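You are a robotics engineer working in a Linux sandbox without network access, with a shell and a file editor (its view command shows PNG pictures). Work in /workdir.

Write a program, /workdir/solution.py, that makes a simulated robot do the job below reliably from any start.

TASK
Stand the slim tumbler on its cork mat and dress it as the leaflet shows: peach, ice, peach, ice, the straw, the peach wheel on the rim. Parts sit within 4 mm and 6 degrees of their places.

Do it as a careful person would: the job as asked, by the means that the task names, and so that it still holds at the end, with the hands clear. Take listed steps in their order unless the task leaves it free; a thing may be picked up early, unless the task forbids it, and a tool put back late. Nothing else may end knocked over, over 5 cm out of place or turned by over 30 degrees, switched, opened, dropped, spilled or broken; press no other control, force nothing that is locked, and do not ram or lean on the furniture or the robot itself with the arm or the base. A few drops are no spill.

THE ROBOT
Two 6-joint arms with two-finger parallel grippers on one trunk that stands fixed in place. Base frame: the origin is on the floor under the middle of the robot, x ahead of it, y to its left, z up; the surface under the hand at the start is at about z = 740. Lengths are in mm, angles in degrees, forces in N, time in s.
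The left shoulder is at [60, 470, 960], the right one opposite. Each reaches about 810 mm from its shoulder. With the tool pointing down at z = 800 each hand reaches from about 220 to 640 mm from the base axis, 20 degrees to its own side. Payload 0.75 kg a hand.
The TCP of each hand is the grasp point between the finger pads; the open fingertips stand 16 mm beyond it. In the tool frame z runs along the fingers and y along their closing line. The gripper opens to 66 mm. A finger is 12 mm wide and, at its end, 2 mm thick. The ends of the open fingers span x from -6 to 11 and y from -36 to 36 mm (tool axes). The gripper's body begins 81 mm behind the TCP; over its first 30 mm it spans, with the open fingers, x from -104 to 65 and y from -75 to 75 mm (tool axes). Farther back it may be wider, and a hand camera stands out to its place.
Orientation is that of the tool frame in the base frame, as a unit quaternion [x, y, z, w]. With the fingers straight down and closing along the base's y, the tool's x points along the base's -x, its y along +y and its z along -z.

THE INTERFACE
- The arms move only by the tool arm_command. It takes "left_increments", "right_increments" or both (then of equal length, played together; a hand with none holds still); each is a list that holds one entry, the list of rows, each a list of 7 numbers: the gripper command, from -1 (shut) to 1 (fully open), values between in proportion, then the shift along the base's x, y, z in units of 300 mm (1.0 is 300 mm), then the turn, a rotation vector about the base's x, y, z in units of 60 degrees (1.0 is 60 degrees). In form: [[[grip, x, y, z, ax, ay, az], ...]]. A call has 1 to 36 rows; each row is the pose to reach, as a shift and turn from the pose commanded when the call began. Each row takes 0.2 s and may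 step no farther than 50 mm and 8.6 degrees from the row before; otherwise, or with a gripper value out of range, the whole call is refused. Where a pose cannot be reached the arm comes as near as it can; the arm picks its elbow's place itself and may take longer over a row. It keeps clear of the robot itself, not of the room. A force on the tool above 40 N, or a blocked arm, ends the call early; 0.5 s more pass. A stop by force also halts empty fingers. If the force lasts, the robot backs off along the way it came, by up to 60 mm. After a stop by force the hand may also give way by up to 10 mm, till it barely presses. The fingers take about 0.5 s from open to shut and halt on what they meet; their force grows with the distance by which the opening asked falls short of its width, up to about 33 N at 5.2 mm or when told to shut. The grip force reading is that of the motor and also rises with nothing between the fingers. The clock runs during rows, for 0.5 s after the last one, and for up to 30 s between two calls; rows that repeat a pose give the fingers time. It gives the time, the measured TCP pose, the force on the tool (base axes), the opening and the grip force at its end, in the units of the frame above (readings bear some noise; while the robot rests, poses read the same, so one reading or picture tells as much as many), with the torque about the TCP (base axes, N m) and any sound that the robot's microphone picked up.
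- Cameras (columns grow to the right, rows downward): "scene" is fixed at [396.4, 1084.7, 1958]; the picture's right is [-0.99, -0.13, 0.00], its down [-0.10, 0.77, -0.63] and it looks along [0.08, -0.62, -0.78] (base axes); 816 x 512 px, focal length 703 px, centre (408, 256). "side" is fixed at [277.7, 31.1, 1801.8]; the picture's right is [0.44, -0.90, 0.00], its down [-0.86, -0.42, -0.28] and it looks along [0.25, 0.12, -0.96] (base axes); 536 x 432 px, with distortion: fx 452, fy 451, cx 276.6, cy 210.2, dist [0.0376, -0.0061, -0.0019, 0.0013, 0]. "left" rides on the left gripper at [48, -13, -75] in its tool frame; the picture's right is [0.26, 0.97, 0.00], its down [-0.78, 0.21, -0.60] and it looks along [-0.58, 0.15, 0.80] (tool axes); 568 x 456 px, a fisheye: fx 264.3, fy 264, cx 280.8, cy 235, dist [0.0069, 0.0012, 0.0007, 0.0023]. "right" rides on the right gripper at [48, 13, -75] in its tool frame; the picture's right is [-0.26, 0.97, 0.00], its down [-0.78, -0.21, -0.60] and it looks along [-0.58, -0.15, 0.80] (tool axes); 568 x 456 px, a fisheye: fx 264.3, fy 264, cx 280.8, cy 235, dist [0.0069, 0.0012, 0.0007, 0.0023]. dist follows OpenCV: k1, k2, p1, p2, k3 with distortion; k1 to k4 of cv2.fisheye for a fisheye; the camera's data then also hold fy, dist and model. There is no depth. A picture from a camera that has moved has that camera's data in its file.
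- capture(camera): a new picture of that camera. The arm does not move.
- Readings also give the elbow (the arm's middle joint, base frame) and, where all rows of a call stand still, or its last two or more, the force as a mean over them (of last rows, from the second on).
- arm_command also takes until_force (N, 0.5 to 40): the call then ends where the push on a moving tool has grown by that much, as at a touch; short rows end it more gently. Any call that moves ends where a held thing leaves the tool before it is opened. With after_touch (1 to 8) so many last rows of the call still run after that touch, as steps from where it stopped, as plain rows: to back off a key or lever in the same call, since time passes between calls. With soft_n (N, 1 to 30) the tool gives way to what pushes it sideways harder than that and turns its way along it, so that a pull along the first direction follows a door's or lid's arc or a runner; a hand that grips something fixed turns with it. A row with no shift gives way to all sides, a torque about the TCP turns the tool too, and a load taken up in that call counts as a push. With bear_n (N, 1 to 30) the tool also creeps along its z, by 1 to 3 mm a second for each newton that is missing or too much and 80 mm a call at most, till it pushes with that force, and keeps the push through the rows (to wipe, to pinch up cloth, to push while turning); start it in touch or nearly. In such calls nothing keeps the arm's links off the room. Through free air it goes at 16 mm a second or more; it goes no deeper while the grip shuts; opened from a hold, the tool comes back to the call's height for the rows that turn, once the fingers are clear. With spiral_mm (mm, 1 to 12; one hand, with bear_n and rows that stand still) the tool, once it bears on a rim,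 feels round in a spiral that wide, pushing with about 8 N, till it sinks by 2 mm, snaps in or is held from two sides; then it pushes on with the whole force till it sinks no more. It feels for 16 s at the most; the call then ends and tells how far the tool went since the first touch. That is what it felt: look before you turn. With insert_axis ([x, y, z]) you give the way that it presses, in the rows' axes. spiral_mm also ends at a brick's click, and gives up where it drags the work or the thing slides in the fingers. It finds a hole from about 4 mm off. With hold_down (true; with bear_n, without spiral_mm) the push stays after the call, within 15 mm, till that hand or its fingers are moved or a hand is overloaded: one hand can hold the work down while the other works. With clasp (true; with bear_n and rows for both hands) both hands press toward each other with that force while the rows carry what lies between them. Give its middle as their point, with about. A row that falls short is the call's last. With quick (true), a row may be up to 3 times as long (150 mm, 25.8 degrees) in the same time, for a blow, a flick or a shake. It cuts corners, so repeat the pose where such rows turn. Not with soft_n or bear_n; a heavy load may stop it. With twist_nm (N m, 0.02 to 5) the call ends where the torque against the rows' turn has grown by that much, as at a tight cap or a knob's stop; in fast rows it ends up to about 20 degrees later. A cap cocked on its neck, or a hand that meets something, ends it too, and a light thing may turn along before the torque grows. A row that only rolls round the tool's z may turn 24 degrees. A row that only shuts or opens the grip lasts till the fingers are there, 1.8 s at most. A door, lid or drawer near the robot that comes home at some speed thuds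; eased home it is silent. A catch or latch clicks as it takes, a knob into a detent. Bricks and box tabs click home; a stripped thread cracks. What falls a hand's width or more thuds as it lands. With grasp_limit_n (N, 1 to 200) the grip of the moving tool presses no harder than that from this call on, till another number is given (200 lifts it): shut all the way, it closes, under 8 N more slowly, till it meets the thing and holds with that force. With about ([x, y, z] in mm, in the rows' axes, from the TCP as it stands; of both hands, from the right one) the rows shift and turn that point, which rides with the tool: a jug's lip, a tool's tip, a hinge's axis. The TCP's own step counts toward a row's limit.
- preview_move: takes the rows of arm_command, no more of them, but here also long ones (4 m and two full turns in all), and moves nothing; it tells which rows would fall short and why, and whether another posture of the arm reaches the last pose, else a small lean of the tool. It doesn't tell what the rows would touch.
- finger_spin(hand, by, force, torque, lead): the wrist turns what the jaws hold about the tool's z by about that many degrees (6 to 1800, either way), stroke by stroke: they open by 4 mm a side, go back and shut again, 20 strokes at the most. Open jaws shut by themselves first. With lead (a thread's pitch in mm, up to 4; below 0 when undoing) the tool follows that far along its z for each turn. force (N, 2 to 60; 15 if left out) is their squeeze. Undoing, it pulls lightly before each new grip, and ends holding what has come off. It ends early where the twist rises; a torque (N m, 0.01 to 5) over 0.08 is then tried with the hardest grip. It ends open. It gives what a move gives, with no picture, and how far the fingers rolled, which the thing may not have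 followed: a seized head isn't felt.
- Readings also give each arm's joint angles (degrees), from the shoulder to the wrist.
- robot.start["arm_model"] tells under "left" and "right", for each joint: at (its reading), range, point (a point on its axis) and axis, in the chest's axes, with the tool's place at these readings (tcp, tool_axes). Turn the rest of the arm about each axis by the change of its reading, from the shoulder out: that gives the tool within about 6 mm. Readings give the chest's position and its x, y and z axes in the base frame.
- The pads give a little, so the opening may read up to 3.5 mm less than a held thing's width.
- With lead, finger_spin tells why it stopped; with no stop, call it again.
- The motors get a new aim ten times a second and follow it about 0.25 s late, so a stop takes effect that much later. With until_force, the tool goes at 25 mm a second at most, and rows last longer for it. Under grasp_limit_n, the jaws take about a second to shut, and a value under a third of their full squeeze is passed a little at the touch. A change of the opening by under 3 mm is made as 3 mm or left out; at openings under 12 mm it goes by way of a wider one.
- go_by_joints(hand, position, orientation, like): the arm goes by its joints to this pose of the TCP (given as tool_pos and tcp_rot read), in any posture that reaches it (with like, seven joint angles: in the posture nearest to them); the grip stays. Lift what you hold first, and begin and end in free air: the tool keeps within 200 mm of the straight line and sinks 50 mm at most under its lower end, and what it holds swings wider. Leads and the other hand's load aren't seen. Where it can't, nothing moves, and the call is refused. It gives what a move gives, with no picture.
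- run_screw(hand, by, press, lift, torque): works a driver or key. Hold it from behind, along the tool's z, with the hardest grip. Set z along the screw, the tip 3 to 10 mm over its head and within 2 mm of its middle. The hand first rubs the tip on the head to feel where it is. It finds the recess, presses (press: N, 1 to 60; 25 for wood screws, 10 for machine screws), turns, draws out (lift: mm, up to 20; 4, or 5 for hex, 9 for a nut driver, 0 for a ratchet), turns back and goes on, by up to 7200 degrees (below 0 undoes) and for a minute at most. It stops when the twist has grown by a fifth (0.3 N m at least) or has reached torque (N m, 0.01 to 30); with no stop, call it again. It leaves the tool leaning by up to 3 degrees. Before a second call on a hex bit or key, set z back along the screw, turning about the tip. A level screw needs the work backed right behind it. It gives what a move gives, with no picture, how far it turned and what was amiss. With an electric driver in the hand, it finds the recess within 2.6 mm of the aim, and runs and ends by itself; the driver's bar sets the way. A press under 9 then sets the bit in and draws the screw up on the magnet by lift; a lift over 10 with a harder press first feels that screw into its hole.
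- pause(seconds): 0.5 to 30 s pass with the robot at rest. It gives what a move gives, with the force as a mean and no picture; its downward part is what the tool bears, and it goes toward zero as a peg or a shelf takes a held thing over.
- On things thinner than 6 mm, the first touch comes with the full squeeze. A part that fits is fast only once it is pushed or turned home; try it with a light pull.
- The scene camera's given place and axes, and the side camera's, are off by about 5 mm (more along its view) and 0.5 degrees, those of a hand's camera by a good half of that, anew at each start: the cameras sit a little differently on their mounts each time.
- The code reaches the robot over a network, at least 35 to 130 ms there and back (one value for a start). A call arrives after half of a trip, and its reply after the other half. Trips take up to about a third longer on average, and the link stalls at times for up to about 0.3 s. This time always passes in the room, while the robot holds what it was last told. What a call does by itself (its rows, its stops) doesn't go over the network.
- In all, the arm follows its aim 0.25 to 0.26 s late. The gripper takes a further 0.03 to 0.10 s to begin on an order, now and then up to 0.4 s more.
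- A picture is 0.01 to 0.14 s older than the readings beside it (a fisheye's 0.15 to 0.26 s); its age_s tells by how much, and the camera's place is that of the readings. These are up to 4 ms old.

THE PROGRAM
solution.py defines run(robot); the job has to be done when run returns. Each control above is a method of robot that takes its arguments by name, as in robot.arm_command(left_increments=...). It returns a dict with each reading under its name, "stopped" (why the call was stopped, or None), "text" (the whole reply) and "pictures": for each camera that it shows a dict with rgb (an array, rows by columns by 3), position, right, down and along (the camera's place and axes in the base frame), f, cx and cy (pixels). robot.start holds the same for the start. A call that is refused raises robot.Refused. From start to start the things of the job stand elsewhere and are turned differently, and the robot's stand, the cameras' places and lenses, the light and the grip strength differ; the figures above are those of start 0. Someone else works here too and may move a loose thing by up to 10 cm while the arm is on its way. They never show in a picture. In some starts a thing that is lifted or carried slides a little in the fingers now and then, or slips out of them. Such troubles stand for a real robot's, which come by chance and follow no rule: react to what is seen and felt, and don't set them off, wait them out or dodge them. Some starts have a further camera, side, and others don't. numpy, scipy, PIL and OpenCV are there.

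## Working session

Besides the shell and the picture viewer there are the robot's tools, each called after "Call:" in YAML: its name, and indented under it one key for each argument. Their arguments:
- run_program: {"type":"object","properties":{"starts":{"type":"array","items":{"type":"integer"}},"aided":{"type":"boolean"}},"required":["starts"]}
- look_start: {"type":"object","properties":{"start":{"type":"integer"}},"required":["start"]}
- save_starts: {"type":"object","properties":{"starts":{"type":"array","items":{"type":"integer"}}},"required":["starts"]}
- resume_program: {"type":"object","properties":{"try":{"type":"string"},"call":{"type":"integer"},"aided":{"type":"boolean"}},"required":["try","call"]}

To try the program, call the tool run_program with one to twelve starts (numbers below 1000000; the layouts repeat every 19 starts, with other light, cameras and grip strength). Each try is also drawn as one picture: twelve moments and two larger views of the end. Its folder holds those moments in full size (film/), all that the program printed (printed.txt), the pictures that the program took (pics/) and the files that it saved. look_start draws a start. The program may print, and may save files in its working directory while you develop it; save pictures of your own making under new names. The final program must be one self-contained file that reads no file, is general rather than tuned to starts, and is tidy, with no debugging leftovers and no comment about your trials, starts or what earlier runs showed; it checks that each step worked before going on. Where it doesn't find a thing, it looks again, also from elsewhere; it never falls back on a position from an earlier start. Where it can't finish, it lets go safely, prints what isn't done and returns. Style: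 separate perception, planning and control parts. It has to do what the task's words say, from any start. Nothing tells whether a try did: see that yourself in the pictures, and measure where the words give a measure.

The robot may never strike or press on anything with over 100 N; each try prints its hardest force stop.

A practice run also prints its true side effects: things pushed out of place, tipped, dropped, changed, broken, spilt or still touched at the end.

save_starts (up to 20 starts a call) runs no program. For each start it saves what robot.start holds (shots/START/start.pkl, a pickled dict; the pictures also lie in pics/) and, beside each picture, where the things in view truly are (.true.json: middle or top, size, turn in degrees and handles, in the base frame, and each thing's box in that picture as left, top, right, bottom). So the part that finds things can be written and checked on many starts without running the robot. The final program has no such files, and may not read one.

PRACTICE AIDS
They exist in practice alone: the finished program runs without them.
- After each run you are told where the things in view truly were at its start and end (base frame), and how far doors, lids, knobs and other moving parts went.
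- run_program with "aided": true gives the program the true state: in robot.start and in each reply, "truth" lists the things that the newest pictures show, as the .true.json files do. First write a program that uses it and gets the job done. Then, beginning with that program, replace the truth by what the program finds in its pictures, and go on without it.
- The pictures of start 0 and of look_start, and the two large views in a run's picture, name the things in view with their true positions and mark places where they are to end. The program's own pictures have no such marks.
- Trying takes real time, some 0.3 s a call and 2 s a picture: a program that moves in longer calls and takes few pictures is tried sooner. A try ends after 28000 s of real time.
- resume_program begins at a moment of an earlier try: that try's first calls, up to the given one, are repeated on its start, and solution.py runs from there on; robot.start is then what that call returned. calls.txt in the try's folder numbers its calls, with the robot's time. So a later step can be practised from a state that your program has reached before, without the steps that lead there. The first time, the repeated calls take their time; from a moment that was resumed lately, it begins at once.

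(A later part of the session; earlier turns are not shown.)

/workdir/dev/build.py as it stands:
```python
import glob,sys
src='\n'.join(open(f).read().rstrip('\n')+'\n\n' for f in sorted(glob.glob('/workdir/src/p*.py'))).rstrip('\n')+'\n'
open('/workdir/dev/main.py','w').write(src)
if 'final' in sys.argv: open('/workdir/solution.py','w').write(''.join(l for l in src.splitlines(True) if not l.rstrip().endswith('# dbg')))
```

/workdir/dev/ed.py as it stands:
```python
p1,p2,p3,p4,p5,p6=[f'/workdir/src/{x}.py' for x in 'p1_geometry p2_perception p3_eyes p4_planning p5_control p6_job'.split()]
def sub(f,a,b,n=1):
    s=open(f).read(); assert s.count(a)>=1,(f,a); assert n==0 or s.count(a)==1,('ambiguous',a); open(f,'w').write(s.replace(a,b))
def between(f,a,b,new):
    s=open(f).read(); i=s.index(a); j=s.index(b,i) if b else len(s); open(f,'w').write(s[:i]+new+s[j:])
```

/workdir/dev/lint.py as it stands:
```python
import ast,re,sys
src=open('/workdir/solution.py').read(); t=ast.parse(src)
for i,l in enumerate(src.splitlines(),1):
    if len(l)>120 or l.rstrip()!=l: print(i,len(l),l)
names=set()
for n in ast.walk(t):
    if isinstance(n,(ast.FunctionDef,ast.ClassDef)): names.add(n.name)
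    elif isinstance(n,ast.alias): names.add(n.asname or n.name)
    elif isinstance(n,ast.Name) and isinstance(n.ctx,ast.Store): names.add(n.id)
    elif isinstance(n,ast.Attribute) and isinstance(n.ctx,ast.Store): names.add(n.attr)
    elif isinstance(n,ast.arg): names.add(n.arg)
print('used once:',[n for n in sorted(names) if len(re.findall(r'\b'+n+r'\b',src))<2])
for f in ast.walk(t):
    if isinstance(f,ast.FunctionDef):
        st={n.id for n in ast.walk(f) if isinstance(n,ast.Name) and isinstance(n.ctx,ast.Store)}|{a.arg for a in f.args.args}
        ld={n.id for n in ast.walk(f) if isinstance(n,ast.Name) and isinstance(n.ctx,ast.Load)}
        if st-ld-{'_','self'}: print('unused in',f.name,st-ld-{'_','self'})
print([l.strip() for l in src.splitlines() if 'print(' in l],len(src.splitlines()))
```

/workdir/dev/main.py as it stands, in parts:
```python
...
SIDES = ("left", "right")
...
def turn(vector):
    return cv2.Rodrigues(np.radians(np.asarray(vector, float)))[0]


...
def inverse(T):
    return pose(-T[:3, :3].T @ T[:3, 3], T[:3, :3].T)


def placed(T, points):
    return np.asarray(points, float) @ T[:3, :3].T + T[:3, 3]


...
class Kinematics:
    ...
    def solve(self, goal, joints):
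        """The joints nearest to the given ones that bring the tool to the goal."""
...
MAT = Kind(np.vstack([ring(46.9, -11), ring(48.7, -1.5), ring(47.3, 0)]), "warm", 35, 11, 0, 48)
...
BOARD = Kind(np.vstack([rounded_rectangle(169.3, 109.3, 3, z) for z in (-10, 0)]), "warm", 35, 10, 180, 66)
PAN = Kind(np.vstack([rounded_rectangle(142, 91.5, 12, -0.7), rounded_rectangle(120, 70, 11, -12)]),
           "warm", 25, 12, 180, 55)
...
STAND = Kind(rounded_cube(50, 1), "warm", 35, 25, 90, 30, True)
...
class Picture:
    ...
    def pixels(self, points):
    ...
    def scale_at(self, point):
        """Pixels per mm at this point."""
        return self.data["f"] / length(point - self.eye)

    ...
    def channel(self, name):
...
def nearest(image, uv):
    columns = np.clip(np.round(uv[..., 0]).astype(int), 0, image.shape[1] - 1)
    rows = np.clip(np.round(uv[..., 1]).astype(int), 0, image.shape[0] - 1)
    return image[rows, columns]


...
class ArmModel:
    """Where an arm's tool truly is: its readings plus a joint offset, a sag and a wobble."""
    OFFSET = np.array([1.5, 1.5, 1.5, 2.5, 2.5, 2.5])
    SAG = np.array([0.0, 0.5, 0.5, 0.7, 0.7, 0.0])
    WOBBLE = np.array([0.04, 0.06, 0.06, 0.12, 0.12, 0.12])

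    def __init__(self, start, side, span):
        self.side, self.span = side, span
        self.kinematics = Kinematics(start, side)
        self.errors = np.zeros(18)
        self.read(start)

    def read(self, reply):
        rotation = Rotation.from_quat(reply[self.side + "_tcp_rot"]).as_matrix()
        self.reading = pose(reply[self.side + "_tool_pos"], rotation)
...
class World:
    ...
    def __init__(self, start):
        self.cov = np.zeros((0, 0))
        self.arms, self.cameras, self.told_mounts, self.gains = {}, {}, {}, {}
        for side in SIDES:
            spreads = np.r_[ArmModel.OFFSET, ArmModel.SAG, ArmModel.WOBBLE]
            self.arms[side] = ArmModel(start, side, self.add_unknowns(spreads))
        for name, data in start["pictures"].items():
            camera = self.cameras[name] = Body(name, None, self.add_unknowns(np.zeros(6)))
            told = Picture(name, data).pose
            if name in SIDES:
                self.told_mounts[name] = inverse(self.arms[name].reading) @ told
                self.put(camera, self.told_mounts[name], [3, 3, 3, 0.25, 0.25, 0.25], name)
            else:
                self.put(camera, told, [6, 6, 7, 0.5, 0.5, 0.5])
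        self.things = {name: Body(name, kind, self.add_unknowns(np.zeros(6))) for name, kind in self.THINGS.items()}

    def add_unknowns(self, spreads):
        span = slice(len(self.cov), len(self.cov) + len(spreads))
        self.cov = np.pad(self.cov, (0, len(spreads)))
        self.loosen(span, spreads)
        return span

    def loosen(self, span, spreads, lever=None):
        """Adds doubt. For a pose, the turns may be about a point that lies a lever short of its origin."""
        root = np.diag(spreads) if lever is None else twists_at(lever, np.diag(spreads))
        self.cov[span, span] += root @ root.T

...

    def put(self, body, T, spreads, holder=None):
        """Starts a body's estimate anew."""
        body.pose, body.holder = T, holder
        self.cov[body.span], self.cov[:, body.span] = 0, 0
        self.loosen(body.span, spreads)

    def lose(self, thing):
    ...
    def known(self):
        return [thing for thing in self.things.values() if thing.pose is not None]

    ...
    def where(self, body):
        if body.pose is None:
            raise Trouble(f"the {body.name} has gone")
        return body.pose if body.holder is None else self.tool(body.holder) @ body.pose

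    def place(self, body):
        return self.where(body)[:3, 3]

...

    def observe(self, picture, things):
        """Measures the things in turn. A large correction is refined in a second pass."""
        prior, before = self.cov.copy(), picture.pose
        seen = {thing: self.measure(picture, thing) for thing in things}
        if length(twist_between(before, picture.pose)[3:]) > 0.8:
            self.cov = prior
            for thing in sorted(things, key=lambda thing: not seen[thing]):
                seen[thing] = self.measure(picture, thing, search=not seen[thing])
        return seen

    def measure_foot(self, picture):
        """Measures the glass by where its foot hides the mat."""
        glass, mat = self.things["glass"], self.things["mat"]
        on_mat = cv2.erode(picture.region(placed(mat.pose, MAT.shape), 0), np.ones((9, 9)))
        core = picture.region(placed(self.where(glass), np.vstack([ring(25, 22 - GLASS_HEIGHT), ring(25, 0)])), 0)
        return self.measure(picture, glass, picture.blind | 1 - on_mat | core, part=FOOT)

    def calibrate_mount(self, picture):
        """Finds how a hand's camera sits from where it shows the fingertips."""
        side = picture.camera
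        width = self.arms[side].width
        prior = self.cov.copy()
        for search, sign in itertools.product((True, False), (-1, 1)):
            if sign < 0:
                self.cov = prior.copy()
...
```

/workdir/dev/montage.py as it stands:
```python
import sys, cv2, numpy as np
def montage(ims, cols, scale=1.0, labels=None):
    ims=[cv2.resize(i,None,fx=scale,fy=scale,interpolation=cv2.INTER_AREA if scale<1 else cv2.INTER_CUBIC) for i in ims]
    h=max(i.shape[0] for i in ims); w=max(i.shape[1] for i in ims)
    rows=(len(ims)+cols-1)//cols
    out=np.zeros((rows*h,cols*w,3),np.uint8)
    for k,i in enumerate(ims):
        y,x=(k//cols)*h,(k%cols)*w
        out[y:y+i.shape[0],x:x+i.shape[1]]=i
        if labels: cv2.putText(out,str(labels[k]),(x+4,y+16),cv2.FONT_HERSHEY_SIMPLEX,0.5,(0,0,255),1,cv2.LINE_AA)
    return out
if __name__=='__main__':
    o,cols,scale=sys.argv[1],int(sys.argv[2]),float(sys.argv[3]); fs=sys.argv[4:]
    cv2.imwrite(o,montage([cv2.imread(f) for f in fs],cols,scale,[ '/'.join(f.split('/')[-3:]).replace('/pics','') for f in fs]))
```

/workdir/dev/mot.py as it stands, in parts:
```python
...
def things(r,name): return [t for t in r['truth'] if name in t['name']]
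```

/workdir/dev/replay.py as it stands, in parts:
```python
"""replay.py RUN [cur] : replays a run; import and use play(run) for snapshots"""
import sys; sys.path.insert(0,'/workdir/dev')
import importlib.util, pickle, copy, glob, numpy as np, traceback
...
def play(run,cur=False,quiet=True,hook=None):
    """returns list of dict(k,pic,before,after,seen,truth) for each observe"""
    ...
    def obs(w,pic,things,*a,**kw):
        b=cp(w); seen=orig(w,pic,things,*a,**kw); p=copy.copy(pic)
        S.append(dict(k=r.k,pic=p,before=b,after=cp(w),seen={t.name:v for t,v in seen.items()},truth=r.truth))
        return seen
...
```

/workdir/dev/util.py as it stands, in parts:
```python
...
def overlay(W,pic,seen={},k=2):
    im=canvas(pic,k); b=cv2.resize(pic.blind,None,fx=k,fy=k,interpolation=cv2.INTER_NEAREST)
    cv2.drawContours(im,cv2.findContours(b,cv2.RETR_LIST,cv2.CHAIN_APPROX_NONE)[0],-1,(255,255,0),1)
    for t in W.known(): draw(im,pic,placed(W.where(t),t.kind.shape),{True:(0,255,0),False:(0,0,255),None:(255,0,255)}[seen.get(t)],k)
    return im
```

View /workdir/tmp/a.png

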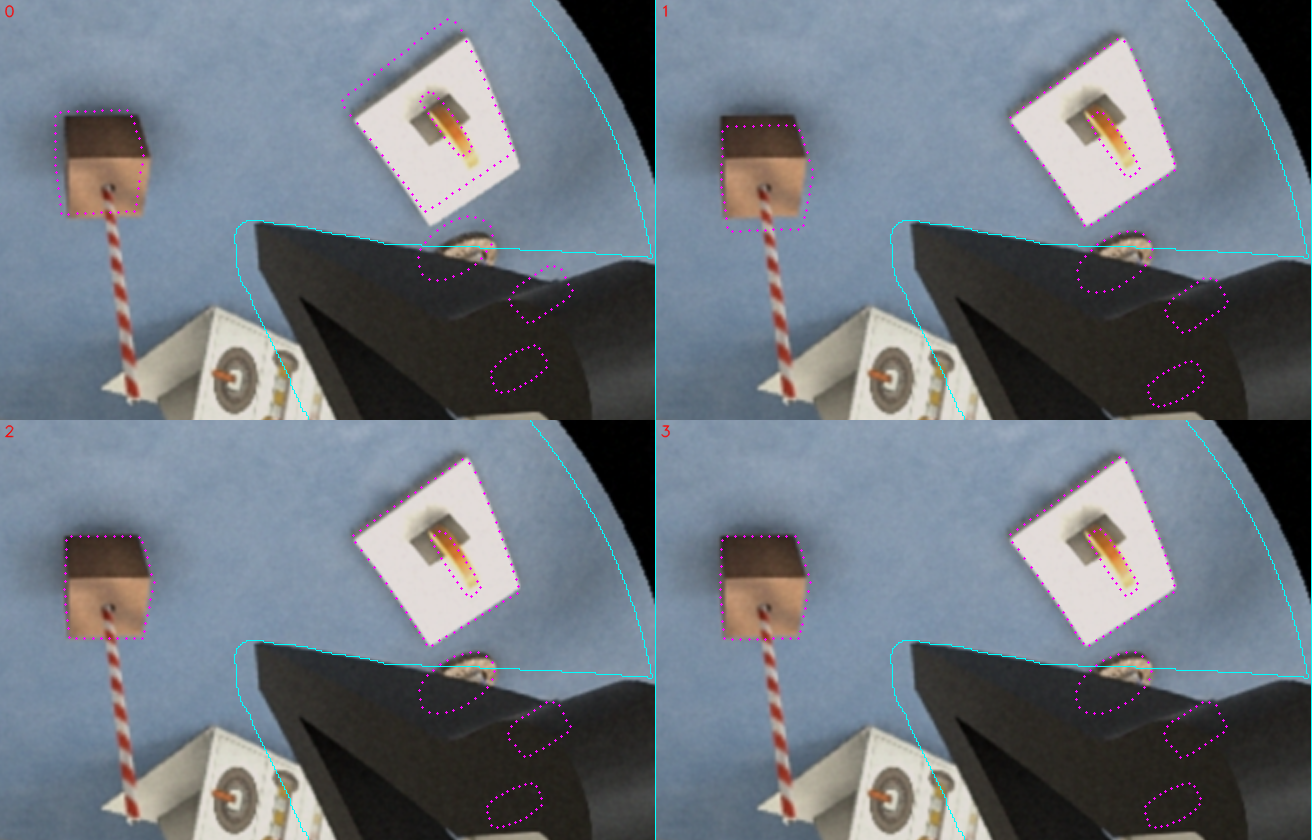

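```bash
cd /workdir/dev; cat > /workdir/tmp/e.py <<'E'
import sys; sys.path.insert(0,'/workdir/dev')
from replay import *
np.set_printoptions(precision=1,suppress=True,linewidth=200)
m,S,log=play('82/61')
from util import *
F=[s for s in S if s['k']==307][0]['after']
ims=[]
for k in (225,229,227):
    s=[s for s in S if s['k']==k][0]
    W=copy.deepcopy(s['before'],{id(t.kind):t.kind for t in s['before'].things.values()}); p=s['pic']
    W.arms['right'].errors[:12]=F.arms['right'].errors[:12]; W.arms['right'].errors[12:]=0; W.cameras['right'].pose=F.cameras['right'].pose
    p.pose=W.where(W.cameras['right']); ims.append(overlay(W,p,{t:None for t in W.known()},3)[0:750,600:1700])
    print({a:b for a,b in p.data.items() if a!='rgb'})
cv2.imwrite('/workdir/tmp/a.png',montage(ims,2,1,list(range(len(ims)))))
print([ (t['name'],t['centre'],t['yaw'],t.get('size')) for t in S[[s['k'] for s in S].index(225)]['truth']])
E
python /workdir/tmp/e.py
```

```text
{'position': array([ 372.6, -274.7, 1046.1]), 'right': array([-0.29,  0.95,  0.1 ]), 'down': array([0.5 , 0.06, 0.86]), 'along': array([ 0.82,  0.3 , -0.49]), 'f': 264.3, 'cx': 280.8, 'cy': 235.0, 'fy': 264.0, 'dist': array([0.01, 0.  , 0.  , 0.  ]), 'model': 'fisheye', 'age_s': 0.238}
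{'position': array([ 368.4, -263. , 1055.9]), 'right': array([-0.28,  0.95,  0.15]), 'down': array([0.53, 0.02, 0.85]), 'along': array([ 0.8 ,  0.31, -0.51]), 'f': 264.3, 'cx': 280.8, 'cy': 235.0, 'fy': 264.0, 'dist': array([0.01, 0.  , 0.  , 0.  ]), 'model': 'fisheye', 'age_s': 0.213}
{'position': array([ 473.6, -312.7,  856.6]), 'right': array([-0.79,  0.52,  0.33]), 'down': array([ 0.11, -0.41,  0.91]), 'along': array([0.6 , 0.75, 0.26]), 'f': 264.3, 'cx': 280.8, 'cy': 235.0, 'fy': 264.0, 'dist': array([0.01, 0.  , 0.  , 0.  ]), 'model': 'fisheye', 'age_s': 0.222}
[('rimmed cork mat', [574.0, 239.0, 745.0], -114.0, [96.0, 96.0, 11.0]), ('slim sugared tumbler', [574.0, 239.0, 825.0], -140.0, [58.0, 58.0, 160.0]), ('peach piece', [574.0, 233.0, 833.0], -118.0, [29.0, 29.0, 29.0]), ('ice block', [572.0, 242.0, 864.0], -113.0, [34.0, 33.0, 34.0]), ('peach piece', [571.0, 243.0, 773.0], -89.0, [29.0, 29.0, 29.0]), ('ice block', [568.0, 239.0, 803.0], 160.0, [34.0, 33.0, 34.0]), ('peach wheel', [444.0, 37.0, 786.0], -111.0, [50.0, 10.0, 50.0]), ('striped straw', [574.0, -179.0, 841.0], -74.0, [6.0, 6.0, 190.0]), ('wooden straw stand', [571.0, -178.0, 765.0], -74.0, [50.0, 50.0, 50.0]), ('steel ice pan', [587.0, 508.0, 746.0], -103.0, [140.0, 90.0, 12.0]), ('peach cube', [349.0, -549.0, 753.0], -105.0, [18.0, 18.0, 18.0]), ('garnish board', [462.0, 84.0, 761.0], -111.0, [170.0, 110.0, 42.0]), ('square fruit dish', [366.0, -579.0, 746.0], -105.0, [120.0, 120.0, 12.0])]
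```

View /workdir/tmp/a.png

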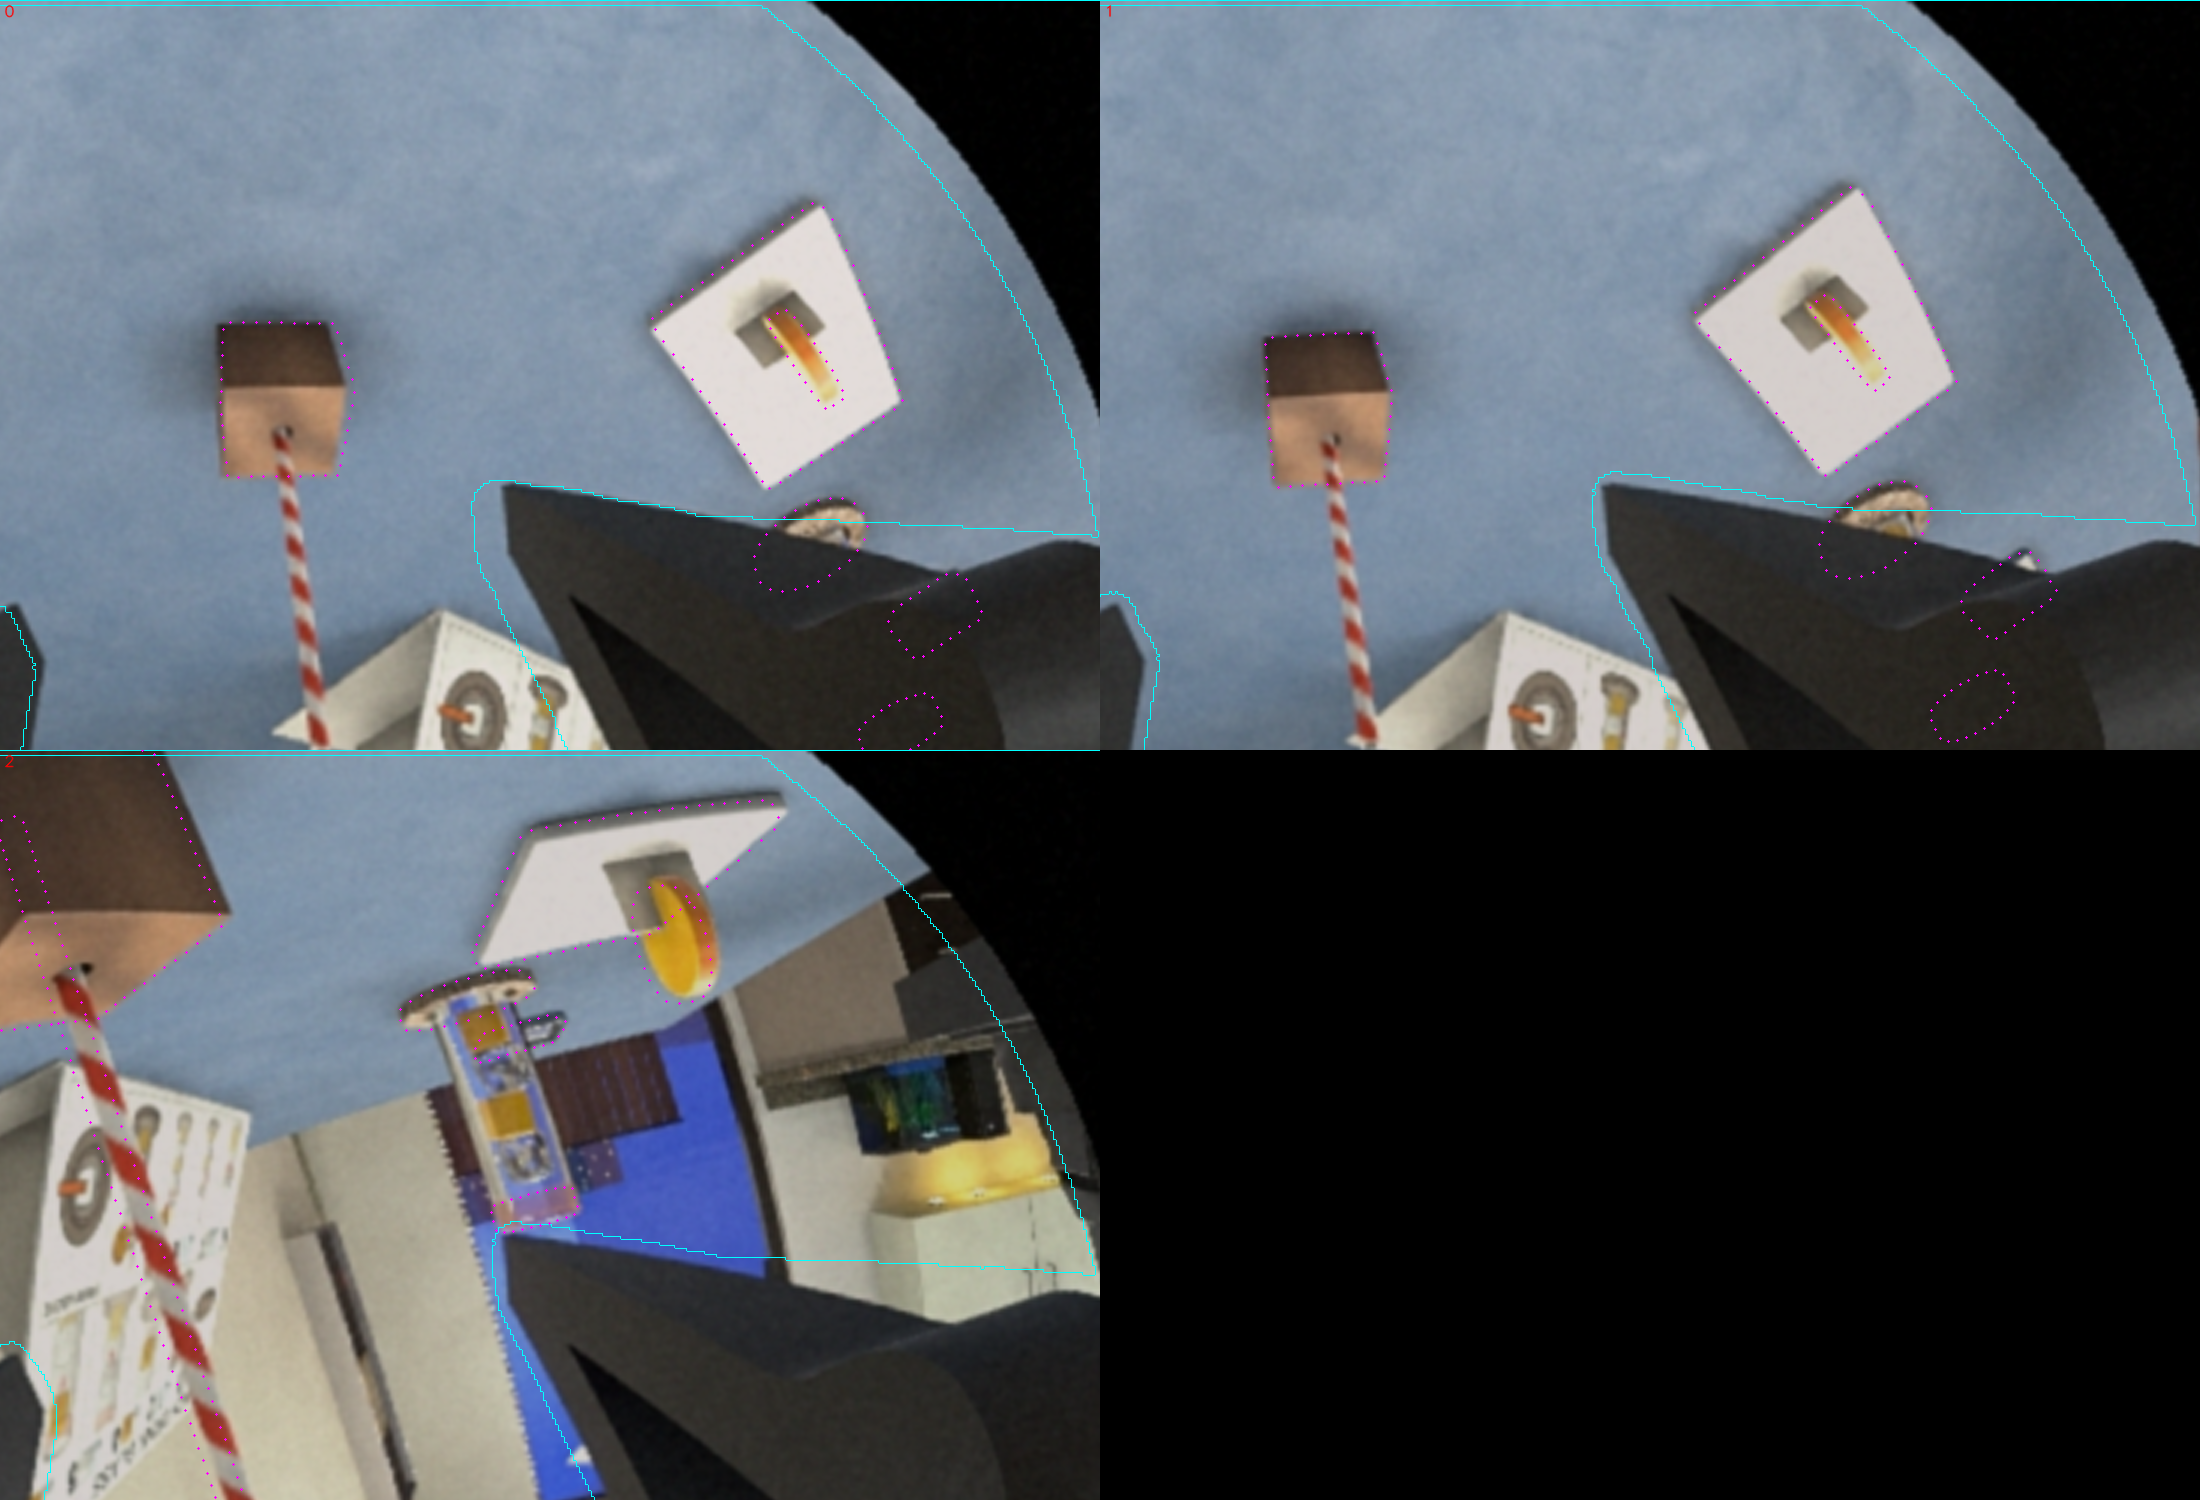

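```bash
cd /workdir/dev; ls -d ../runs/*/ | while read d; do [ -f $d/log.pkl ] && [ ! -f $d/resume.txt ] && [ $(wc -l < $d/calls.txt) -gt 330 ] && echo -n "$(basename $d) "; done; echo; nproc; free -g | head -2
```

```text
009_start4 011_start12 012_start0 021_start4 023_start2 028_start0 028_start1 028_start3 028_start4 029_start0 029_start4 053_start5 053_start6 053_start8 053_start9 058_start10 058_start13 058_start14 058_start15 058_start17 059_start13 059_start16 059_start18 059_start19 059_start20 059_start21 059_start22 059_start23 060_start24 060_start25 060_start26 060_start27 060_start28 060_start29 060_start30 060_start31 061_start20 061_start24 061_start27 061_start28 061_start32 061_start33 062_start20 062_start33 062_start34 062_start35 063_start24 063_start33 063_start34 064_start24 064_start34 065_start20 065_start34 065_start36 065_start37 069_start0 069_start12 069_start14 069_start4 069_start5 069_start9 070_start11 070_start13 070_start16 070_start2 070_start7 072_start57 082_start61 
2
               total        used        free      shared  buff/cache   available
Mem:               3           0           3           0           0           3bash: ../runs/007_start5//calls.txt: No such file or directory
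bash: [: -gt: unary operator expected
```

```bash
cd /workdir/dev; cat > rstat.py <<'E'
import sys; sys.path.insert(0,'/workdir/dev')
from replay import *
np.set_printoptions(precision=1,suppress=True,linewidth=200)
run=sys.argv[1]
m,S,log=play(run)
R=[s for s in S if s['pic'].camera=='right']
if R:
    a=R[0]['after'].arms['right']; f=R[-1]['after'].arms['right']; C=R[0]['after'].cov[a.span,a.span][:6,:6]
    d=a.errors[:6]-f.errors[:6]
    LM=('mat','board','pan','stand')
    bad=[(s['k'],s['pic'].camera[0],sum(s['seen'].get(n) is False for n in LM),sum(s['seen'].get(n) is True for n in LM)) for s in S if sum(s['seen'].get(n) is False for n in LM)>=2]
    # board side: warm level on the side faces and the top
    lv=[]
    for s in S[:40]+R[:1]:
        if s['seen'].get('board') and s['pic'].camera in('left','right'):
            p=s['pic']; T=s['after'].things['board'].pose; e=m.placed(m.inverse(T),p.eye); ch=p.channel('warm')
            for ax,h,o in((0,84.6,54),(1,54.6,84)):
                if abs(e[ax])>h+80:
                    pts=np.zeros((9,3)); pts[:,ax]=h*np.sign(e[ax]); pts[:,1-ax]=np.linspace(-.8,.8,9)*o; pts[:,2]=-5
                    uv=p.pixels(m.placed(T,pts)); top=pts.copy(); top[:,2]=0; top[:,ax]*=.85
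                    if not m.nearest(p.blind,uv).any(): lv.append((np.median(m.nearest(ch,uv)),np.median(m.nearest(ch,p.pixels(m.placed(T,top))))))
    print(run,'d',d,'maha %.1f'%np.sqrt(d@np.linalg.solve(C,d)),[n[:2] for n,v in R[0]['seen'].items() if v],'2nd',[n[:2]+'-+'[v] for n,v in R[1]['seen'].items() if v is not None],'bad',bad,'side',np.percentile(lv,[10,50,90],axis=0).T.round().astype(int).tolist() if lv else '')
E
(for r in 82/61 72/57 70/11 70/13 70/16 70/2 70/7 69/0 69/12 69/14 69/4 69/5 69/9 65/20 65/34 65/36 65/37 64/24 63/33 62/35 61/27 61/28 61/32 60/25 60/26 60/29 60/30 60/31; do echo $r; done) | OMP_NUM_THREADS=1 timeout 570 xargs -P2 -n1 python rstat.py 2>&1 | cut -c1-260
```

```text
82/61 d [-1.1 -0.8  2.5  2.1 -2.8 -3. ] maha 6.1 ['bo', 'st', 'wh'] 2nd ['ma-', 'gl-', 'bo-', 'st-', 'wh-', 'st-'] bad [(227, 'r', 3, 0), (231, 'r', 3, 0), (236, 'r', 2, 0), (243, 'r', 3, 0), (246, 'r', 3, 0)] side [[41, 46, 55], [59, 61, 63]]
72/57 d [-0.5  0.2 -0.6  0.7  0.7 -0.9] maha 2.1 ['ma', 'bo', 'st', 'wh'] 2nd ['ma+', 'bo+', 'pa+', 'st+', 'wh+', 'st+'] bad [] side [[43, 43, 44], [48, 51, 54]]
xargs: python: terminated by signal 9
70/13 d [-0.3 -0.5  1.5  0.4 -2.  -1.7] maha 5.0 ['bo', 'st', 'wh'] 2nd ['gl+', 'bo+', 'pa+', 'st+', 'wh+', 'st+'] bad [] side [[38, 39, 49], [46, 49, 67]]
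```

```bash
cd /workdir/dev; sed -i 's/p=copy.copy(pic)$/p=copy.copy(pic); p.channels={}/' replay.py; grep -n "p.channels" replay.py; nohup sh -c 'for r in 70/11 70/16 70/2 70/7 69/0 69/12 69/14 69/4 69/5 69/9 65/20 65/34 65/36 65/37 64/24 63/33 62/35 61/27 61/28 61/32 60/25 60/26 60/29 60/30 60/31; do OMP_NUM_THREADS=1 python rstat.py $r; done' > ../tmp/rstat.txt 2>&1 &
cat /workdir/src/p5_control.py; sed -n 1,202p /workdir/src/p4_planning.py
```

```text
40:        b=cp(w); seen=orig(w,pic,things,*a,**kw); p=copy.copy(pic); p.channels={}
# ======================================================================================
# Control
# ======================================================================================

class Arm:
    """Drives one arm. Its joints stick, so each command leads the way that a joint is going."""
    PLAY = np.array([0.10, 0.84, 0.33, 0.0, 0.0, 0.0])      # the lead that a joint needs to move
    MOST_ROWS = 34

    def __init__(self, robot, world, side):
        self.robot, self.world, self.side = robot, world, side
        self.plan, self.model = Planner(world, side), world.arms[side]
        self.opening, self.held_width = FULL_WIDTH, 0.0
        self.forget_command()

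    @property
    def tool(self):
        return self.world.tool(self.side)

    @property
    def width(self):
        return self.model.width

    def forget_command(self):
        self.command, self.lead = self.model.joints.copy(), np.zeros(6)

    def play(self, joints):
        T, _, points = self.model.kinematics.forward(joints)
        reach = length((placed(T, [0, 0, -100]) - points[1])[:2])
        return self.PLAY * [1, reach / 525, 1, 1, 1, 1]

    def send(self, commands, **options):
        """Plays joint commands as rows. Returns why the call was stopped, or None."""
        forward = self.model.kinematics.forward
        start = forward(self.command)[0]
        steps = [twist_between(start, forward(q)[0]) / ([300] * 3 + [60] * 3) for q in commands]
        rows = [[float(self.opening / 33 - 1), *map(float, step)] for step in steps]
        try:
            reply = self.robot.arm_command(**{self.side + "_increments": [rows]}, **options)
        except self.robot.Refused as refusal:
            raise Trouble(f"a move was refused: {refusal}")
        self.world.read(reply)
        self.command = commands[-1]
        if reply["stopped"]:
            self.forget_command()
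        return reply["stopped"]

    def follow(self, path, rest=2, **options):
        """Moves along a path of true joint angles, then rests for some rows."""
        joints, command, commands = self.plan.present(), self.command, []
        for following in path:
            step, play = following - joints, self.play(following)
            lead = np.clip(self.lead + step * play / 0.025, -play, play)
            command = command + step + lead - self.lead
            commands.append(command)
            joints, self.lead = following, lead
        commands += [command] * rest
        for first in range(0, len(commands), self.MOST_ROWS):
            stopped = self.send(commands[first:first + self.MOST_ROWS], **options)
            if stopped:
                raise Trouble(f"the {self.side} arm was stopped: {stopped}")

    def slide(self, goal, step=26.0, **options):
        self.follow(self.plan.line(self.plan.present(), goal, step), **options)

    def rise(self, height, step=26.0):
        self.slide(self.plan.within_reach(shifted(self.tool, height * UP)), step)

    def travel(self, goal, **options):
        self.follow(self.plan.route(goal, self.width, **options))

    def settle(self, goal, across=0.6, down=1.2, angle=0.6, tries=7):
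        """Corrects the pose till it is at the goal, asking a little less with each try."""
        for attempt in range(tries):
            error = twist_between(self.tool, goal) / (1 + 0.15 * attempt)
            if length(error[:2]) < across and abs(error[2]) < down and length(error[3:]) < angle:
                return
            self.slide(goal, 10.0, rest=1)

    def reach(self, goal, step=10.0):
        self.slide(goal, step)
        self.settle(goal)

    def wait(self, seconds):
        self.world.read(self.robot.pause(seconds=seconds))

    def open(self, width=FULL_WIDTH, **options):
        self.opening = min(width, FULL_WIDTH)
        self.send([self.command] * 2, **options)

    def bears(self, force):
        """Whether the fingers press harder than this. Readings are taken till their noise leaves no doubt."""
        readings = [self.model.squeeze]
        while len(readings) < 8 and abs(np.mean(readings) - force) < 0.55 / np.sqrt(len(readings)):
            self.send([self.command])
            readings.append(self.model.squeeze)
        return np.mean(readings) > force

    def shut(self, force):
        """Shuts the fingers with this force at most."""
        self.opening = 0.0
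        self.send([self.command] * 3, grasp_limit_n=force)
        for _ in range(6):
            before = self.width
            self.send([self.command] * 2)
            if abs(self.width - before) < 0.3:
                break

    def prime(self):
        """Readies the empty fingers for a pinch.

        Under 10 mm they move in steps of 2 mm. They land as far over an even width as twice the
        fraction of their opening, so they close on nothing till that is well short of the next one.
        """
        for _ in range(30):
            self.open(16, grasp_limit_n=200)
            print("prime", self.width)  # dbg
            if 0.45 < self.width % 1 < 0.75:
                break
            self.open(8)

    def pinch(self, width):
        """Closes on a thin, soft thing that shutting would crush, by asking for hardly less than its width."""
        asked = width - 0.15
        for attempt in range(8):
            self.open(16)
            self.open(asked)
            print("pinch", round(asked, 2), self.width, self.model.squeeze)  # dbg
            if self.bears(max(0.9 - 0.1 * attempt, 0.5)) or self.width < 0.8 * width:
                break
            asked = np.clip(self.width + 0.2, 0.9 * width, asked)
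# ======================================================================================
# Planning
# ======================================================================================

FULL_WIDTH = 66.0


def hand_at(point, heading, lean, bank=0.0):
    """The pose with the pads at the point and the fingers leaning along the heading. Unbanked, they close level."""
    ahead, c, s = direction(heading), np.cos(np.radians(lean)), np.sin(np.radians(lean))
    x, z = -c * ahead - s * UP, s * ahead - c * UP
    R = turn(bank * ahead) @ np.array([x, np.cross(z, x), z]).T
    return pose(point - R @ PAD, R)


def holding(held, T, heading=None):
    """The hand's pose that brings its load to pose T. A round load is turned to give the hand this heading."""
    if heading is not None:
        T = T @ pose(rotation=turn((heading - heading_of(inverse(held))) * UP))
    return T @ inverse(held)


def centred(held, kind):
    """A thing's pose in the tool frame once the pads have closed on it."""
    if kind is STRAW:
        held = pose(PAD, turn_onto(held[:3, 2], held[:3, 2] * [1, 0, 1])) @ shifted(held, -PAD)
    if kind.period:
        face = max(np.vstack([held[:3, :3].T, -held[:3, :3].T]), key=lambda normal: normal[1])
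        held = pose(held[:3, 3], turn_onto(face, [0, 1, 0]) @ held[:3, :3])
    return shifted(held, [0, -held[1, 3], 0])


def heading_of(T):
    return bearing(T[:3, 1]) - 90


def straw_gap(obstacles, outward):
    """The side of the glass on which the straw has most room. Obstacles are (points, how far they give way)."""
    sides = np.arange(0, 360, 4.0)
    hulls = [(cv2.convexHull(points[:, :2].astype(np.float32)), give) for points, give in obstacles]
    rooms = np.array([[give - STRAW_RADIUS - cv2.pointPolygonTest(hull, spot[:2], True) for hull, give in hulls]
                      for spot in ring(GLASS_BORE - STRAW_RADIUS, 0, len(sides))])
    risks = sum(np.roll(np.exp(-rooms / 1.5).sum(1), k) for k in range(-2, 3))
    askew = abs(wrapped(sides - outward, 180))      # across the arm, the wheel's place opposite is hard to reach
    risks = risks * np.interp(askew, (55, 70, 80), (1, 2, 8)) + 0.25 * (askew > 45)
    print("gap", sides[np.argmin(risks)], rooms[np.argmin(risks)])  # dbg
    return float(sides[np.argmin(risks)])


@lru_cache(maxsize=64)
def hand_boxes(width):
    """Boxes round the gripper in the tool frame, as pairs of corners."""
    boxes = [((-108, -25, -150), (-30, 25, -80)), ((-42, -75, -140), (42, 75, -80)),
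             ((35, -28, -110), (66, 28, -62)), ((-38, -38, -240), (38, 38, -140))]
    cuts = np.array([[z, *xs, ys[1]] for z, xs, ys in FINGER_CUTS[::-1]])
    levels = (16.4, 12, 8, 3, -3, -9, -15, -22, -30, -40, -52, -82)
    for z1, z0 in zip(levels, levels[1:]):
        x0, x1, thick = (np.interp(z0, cuts[:, 0], column) for column in cuts.T[1:])
        boxes += [((x0, width / 2, z0), (x1, width / 2 + thick, z1)),
                  ((x0, -width / 2 - thick, z0), (x1, -width / 2, z1))]
    return np.array(boxes, float)


def box_points(boxes, spacing):
    return np.vstack([np.stack(np.meshgrid(*(np.linspace(a, b, 2 + int((b - a) / spacing)) for a, b in zip(*box))),
                               -1).reshape(-1, 3) for box in boxes])


def distance_to_boxes(points, boxes):
    outside = np.maximum(boxes[:, 0] - points[:, None], points[:, None] - boxes[:, 1])
    return float(np.sqrt((np.maximum(outside, 0) ** 2).sum(-1).min()))


class Planner:
    """Picks poses and routes for one arm."""
    LONGEST_REACH = 594.0   # from shoulder to wrist

    def __init__(self, world, side):
        self.world, self.side = world, side
        self.model = world.arms[side]
        self.kinematics = self.model.kinematics

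    def outward(self, point):
        return bearing(point - self.kinematics.shoulder)

    def wrist(self, T):
        """The wrist's place as seen from the shoulder."""
        return placed(T, [0, 0, -200]) - self.kinematics.shoulder

    def within_reach(self, T):
        """The pose, drawn in toward the shoulder as far as is needed."""
        wrist = self.wrist(T)
        excess = length(wrist[:2]) - np.sqrt((self.LONGEST_REACH - 3) ** 2 - wrist[2] ** 2)
        return shifted(T, -max(excess, 0) * direction(bearing(wrist)))

    def view(self, point, height, lean=15.0, swing=0.0):
        """A pose from which the hand's camera sees a point well."""
        heading = self.outward(point) + swing
        ahead = (height + 70) * np.tan(np.radians(lean + 8)) - 65
        return self.within_reach(hand_at(point + height * UP - ahead * direction(heading), heading, lean))

    def view_down(self, point):
        """A pose with the hand's camera at or over the point, from where it sees what is right below."""
        mount = self.world.cameras[self.side].pose[:3, 3]
        spin = pose(rotation=turn(-90 * UP))
        options = [(lean / 5 + higher / 3, pose(point + higher * UP - T[:3, :3] @ mount, T[:3, :3]))
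                   for lean, higher in itertools.product(range(15, 45, 5), (0, 15, 30))
                   for T in [hand_at(point, self.outward(point), lean) @ spin]]
        return self.choose(options, FULL_WIDTH, rise=0.0)

    def present(self):
        return self.kinematics.solve(self.world.tool(self.side), self.model.true_joints())

    def posture(self, T):
        """The joints for a pose, with the elbow up and the wrist bent the usual way."""
        joints = self.kinematics.solve(T, [-bearing(self.wrist(T)), 30, 70, 0, 60, 0])
        if joints[4] < 0:
            joints[3:] = joints[3] + 180, -joints[4], joints[5] + 180
        return wrapped(joints)

    def strain(self, T):
        """How awkward a pose is for the arm; infinite if it is out of reach."""
        reach = length(self.wrist(T))
        if reach > self.LONGEST_REACH:
            return np.inf
        joints, limits = self.posture(T), self.kinematics.limits
        miss = length(twist_between(self.kinematics.forward(joints)[0], T))
        if miss > 0.5 or joints[4] < 12 or (joints < limits[:, 0] + 8).any() or (joints > limits[:, 1] - 8).any():
            return np.inf
        return max(reach - 555, 0) / 4 + max(30 - joints[4], 0) / 2 + max(abs(joints[5]) - 60, 0) / 30

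    def clearance(self, T, width, ignore=()):
        """The least gap that the hand and its load leave to the things and the table."""
        boxes, to_tool = hand_boxes(width), inverse(T)
        gaps = [placed(T, box_points(boxes, 1e3))[:, 2].min() - TABLE]
        loads = [placed(T @ thing.pose, thing.kind.bulk) for thing in self.world.known() if thing.holder == self.side]
        for thing in self.world.known():
            if thing not in ignore and thing.holder != self.side:
                at, bulk = self.world.where(thing), thing.kind.bulk
                gaps.append(distance_to_boxes(placed(to_tool @ at, bulk), boxes))
                bounds = np.array([[bulk.min(0), bulk.max(0)]])
                gaps += [distance_to_boxes(placed(inverse(at), load), bounds) for load in loads]
        for other in self.world.arms.values():
            at = self.world.tool(other.side)
            if other is not self.model and length(at[:3, 3] - T[:3, 3]) < 350:
                gaps.append(distance_to_boxes(placed(to_tool @ at, box_points(hand_boxes(other.width), 25)), boxes))
        return min(gaps)

    def cheapest(self, options, width, ignore=(), rise=60.0):
        """The full cost and the best of (cost, pose, ...) options that the hand can come down to from above."""
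        best, best_cost = None, np.inf
        for option in sorted(options, key=lambda option: option[0]):
            cost, T = option[:2]
            if cost >= best_cost:
                break
            cost += max(self.strain(T), self.strain(shifted(T, rise * UP)))
            if cost < best_cost:
                gap = min(self.clearance(shifted(T, dz * UP), width, ignore) for dz in (0, rise / 2, rise))
                cost += np.inf if gap < 2 else 2 * max(12 - gap, 0)
                if cost < best_cost:
                    best, best_cost = option, cost
        return best_cost, best

    def choose(self, options, width, ignore=(), rise=60.0):
        """The best option, less its cost."""
        _, best = self.cheapest(options, width, ignore, rise)
        if best is None:
            raise Trouble("no pose is in reach and clear")
        return best[1:] if len(best) > 2 else best[1]

    def line(self, joints, goal, step=26.0):
        """Joint steps that take the tool straight to the goal."""
        start = self.kinematics.forward(joints)[0]
        way = twist_between(start, goal)
        count = int(np.ceil(max(length(way[:3]) / step, length(way[3:]) / min(5.5, step / 2), 1)))
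        path = []
        for k in range(1, count + 1):
            joints = self.kinematics.solve(nudged(start, way * k / count), joints)
            path.append(joints)
        return path

    def sweep(self, joints, goal, step=26.0):
        """Even joint steps to the goal."""
        way = self.posture(goal) - joints
        speeds = np.array([self.kinematics.forward(joints + f * way)[1] @ way for f in np.linspace(0, 1, 7)])
        count = int(np.ceil(max(np.linalg.norm(speeds[:, :3], axis=1).max() / step,
                                np.linalg.norm(speeds[:, 3:], axis=1).max() / 5.5, abs(way).max() / 9, 1)))
        return [joints + way * k / count for k in range(1, count + 1)]

    def route(self, goal, width, level=False, step=26.0, gap=14.0, ignore=()):
        """Up, across and down to the goal, as low as is clear. With level, a load stays upright."""
        joints, here = self.present(), self.world.tool(self.side)
        ends = min(self.clearance(here, width, ignore), self.clearance(goal, width, ignore))
        for height in max(here[2, 3], goal[2, 3]) + np.arange(0, 260, 15):
            first, second = (self.within_reach(shifted(T, (height - T[2, 3]) * UP)) for T in (here, goal))
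            up = self.line(joints, first, step) if height > here[2, 3] + 1 else []
            across = (self.line if level else self.sweep)(up[-1] if up else joints, second, step)
            wanted = gap if height > max(here[2, 3], goal[2, 3]) else min(gap, max(ends - 1, 8))
            if all(self.clearance(self.kinematics.forward(q)[0], width, ignore) >= wanted for q in across):
                return up + across + (self.line(across[-1], goal, step) if height > goal[2, 3] + 1 else [])
        raise Trouble("no clear route")
```

```bash
cd /workdir; mkdir -p dev/bak081; cp src/* dev/bak081/; python - <<'E'
import sys; sys.path.insert(0,'dev')
from ed import *
sub(p2,'''    OFFSET = np.array([1.5, 1.5, 1.5, 2.5, 2.5, 2.5])
    SAG = np.array([0.0, 0.5, 0.5, 0.7, 0.7, 0.0])
    WOBBLE = np.array([0.04, 0.06, 0.06, 0.12, 0.12, 0.12])
''','''    OFFSET = np.array([1.5, 1.5, 1.5, 2.5, 2.5, 2.5])
    SAG = np.array([0.0, 0.5, 0.5, 0.7, 0.7, 0.0])
    WOBBLE = np.array([0.04, 0.06, 0.06, 0.12, 0.12, 0.12])
    SPREADS = np.r_[OFFSET, SAG, WOBBLE]
''')
sub(p2,'''        self.arms, self.cameras, self.told_mounts, self.gains = {}, {}, {}, {}
        for side in SIDES:
            spreads = np.r_[ArmModel.OFFSET, ArmModel.SAG, ArmModel.WOBBLE]
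            self.arms[side] = ArmModel(start, side, self.add_unknowns(spreads))
''','''        self.arms = {side: ArmModel(start, side, self.add_unknowns(ArmModel.SPREADS)) for side in SIDES}
        self.cameras, self.told_mounts, self.gains = {}, {}, {}
''')
sub(p2,'''    def put(self, body, T, spreads, holder=None):
        """Starts a body's estimate anew."""
        body.pose, body.holder = T, holder
        self.cov[body.span], self.cov[:, body.span] = 0, 0
        self.loosen(body.span, spreads)
''','''    def forget(self, span, spreads):
        self.cov[span], self.cov[:, span] = 0, 0
        self.loosen(span, spreads)

    def put(self, body, T, spreads, holder=None):
        """Starts a body's estimate anew."""
        body.pose, body.holder = T, holder
        self.forget(body.span, spreads)

    def snapshot(self):
        bodies = [*self.cameras.values(), *self.things.values()]
        return (self.cov.copy(), {arm: arm.errors.copy() for arm in self.arms.values()},
                {body: (body.pose, body.fit) for body in bodies})

    def restore(self, cov, errors, bodies):
        self.cov = cov
        for arm in errors:
            arm.errors = errors[arm]
        for body in bodies:
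            body.pose, body.fit = bodies[body]
''')
sub(p2,'''    def observe(self, picture, things):
        """Measures the things in turn. A large correction is refined in a second pass."""
''','''    def observe(self, picture, things):
        """Measures the things. If several large ones are missing at once, it tries whether the arm was misjudged."""
        def landmarks(seen, verdict):
            return sum(seen[thing] is verdict for thing in things if thing.kind in (MAT, BOARD, PAN, STAND))

        before = self.snapshot()
        seen = self.measure_all(picture, things)
        if picture.camera in SIDES and landmarks(seen, False) > 1:
            arm, after = self.arms[picture.camera], self.snapshot()
            self.restore(*before)
            self.forget(arm.span, ArmModel.SPREADS)
            arm.errors[:] = 0
            by_size = sorted(things, key=lambda thing: -thing.kind.radius * picture.scale_at(self.place(thing)))
            anew = self.measure_all(picture, by_size)
            print("arm misjudged?", picture.camera, landmarks(seen, True), landmarks(anew, True))  # dbg
            if landmarks(anew, True) > landmarks(seen, True) + 1:
                return anew
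            self.restore(*after)
            picture.pose = self.where(self.cameras[picture.camera])
        return seen

    def measure_all(self, picture, things):
        """Measures the things in turn. A large correction is refined in a second pass."""
''')
E
python dev/build.py; python dev/lint.py; cat tmp/rstat.txt | cut -c1-230
```

```text
used once: ['__post_init__']
['print("Not done: the straw does not stand upright.")', 'print("Not done: the glass is not in the middle of its mat.")', 'print(f"Trying again, as {trouble}.")', 'print("Not done:", ", ".join(title for title, _ in steps[index:]))'] 1917
```

```bash
cd /workdir; python - <<'E'
import sys; sys.path.insert(0,'dev')
from ed import *
sub(p2,'''        prior, before = self.cov.copy(), picture.pose
''','''        prior, before = self.cov.copy(), self.where(self.cameras[picture.camera])
''')
E
python dev/build.py; sleep 420; cat tmp/rstat.txt | cut -c1-230
```

```text
70/11 d [ 0.2 -0.3 -0.3 -0.2  0.4 -0.4] maha 3.0 ['ma', 'bo', 'st', 'wh'] 2nd ['ma+', 'bo+', 'st+', 'wh+', 'st+'] bad [] side [[34, 37, 48], [46, 47, 53]]
70/16 d [ 0.3 -0.8  0.2 -0.4  0.8  0.5] maha 2.4 ['bo', 'st'] 2nd ['ma+', 'gl+', 'bo+', 'st+', 'st+'] bad [] side [[47, 48, 49], [57, 58, 59]]
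70/2 d [-0.1  0.5 -1.2  0.5  0.6 -0.9] maha 2.6 ['ma', 'bo', 'pa', 'st'] 2nd ['ma+', 'gl-', 'bo+', 'st+', 'st+'] bad [] side [[52, 56, 61], [77, 79, 81]]
70/7 d [ 0.1 -0.9  0.7 -0.1 -0.   0.5] maha 2.0 ['ma', 'gl', 'bo', 'st', 'wh'] 2nd ['gl+', 'bo+', 'pa+', 'st+', 'wh+', 'st+'] bad [] side [[38, 49, 53], [61, 66, 72]]
69/0 d [-0.5 -0.3  0.5  1.   0.  -1.1] maha 2.7 ['ma', 'bo', 'st', 'wh'] 2nd ['ma+', 'bo+', 'pa+', 'st+', 'wh+', 'st+'] bad [] side [[39, 39, 44], [49, 49, 51]]
69/12 d [ 0.  -0.1  0.6 -0.1 -0.6 -0.2] maha 1.5 ['bo', 'st', 'wh'] 2nd ['ma+', 'bo+', 'pa+', 'st+', 'st+'] bad [] side [[32, 35, 37], [38, 38, 39]]
69/14 d [-0.6 -0.6  1.5  1.  -0.9 -0.9] maha 3.7 ['ma', 'gl', 'bo', 'pa', 'wh'] 2nd ['bo+', 'st+', 'wh+'] bad [] side [[30, 37, 44], [26, 28, 30]]
69/4 d [-1.  -1.3  2.9  1.3 -2.8 -1.8] maha 5.9 ['bo', 'st', 'wh'] 2nd ['ma+', 'gl+', 'bo+', 'st+', 'wh+', 'st+'] bad [] side [[30, 37, 58], [24, 32, 59]]
69/5 d [ 0.1 -0.4  0.5 -0.1 -0.2 -0.2] maha 1.7 ['ma', 'bo', 'st', 'wh'] 2nd ['ma+', 'bo+', 'pa+', 'st+', 'wh+', 'st+'] bad [] side [[38, 42, 47], [41, 48, 57]]
69/9 d [-1.3  0.7  1.6  3.4 -3.  -2.8] maha 7.4 ['ma', 'bo', 'wh'] 2nd ['gl+', 'bo+', 'pa+', 'st+', 'wh+'] bad [] side [[47, 49, 51], [45, 49, 52]]
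65/20 d [ 0.9 -0.3  0.8 -1.4  0.4  1.7] maha 3.5 ['ma', 'bo', 'st', 'wh'] 2nd ['ma+', 'bo+', 'st+', 'wh+', 'st+'] bad [] side [[40, 43, 48], [22, 44, 57]]
65/34 d [-0.  -0.9  1.3 -0.1 -1.5 -0.4] maha 2.3 ['bo', 'st', 'wh'] 2nd ['ma+', 'gl+', 'bo+', 'st+', 'wh+', 'st+'] bad [] side [[44, 45, 46], [46, 50, 54]]
```

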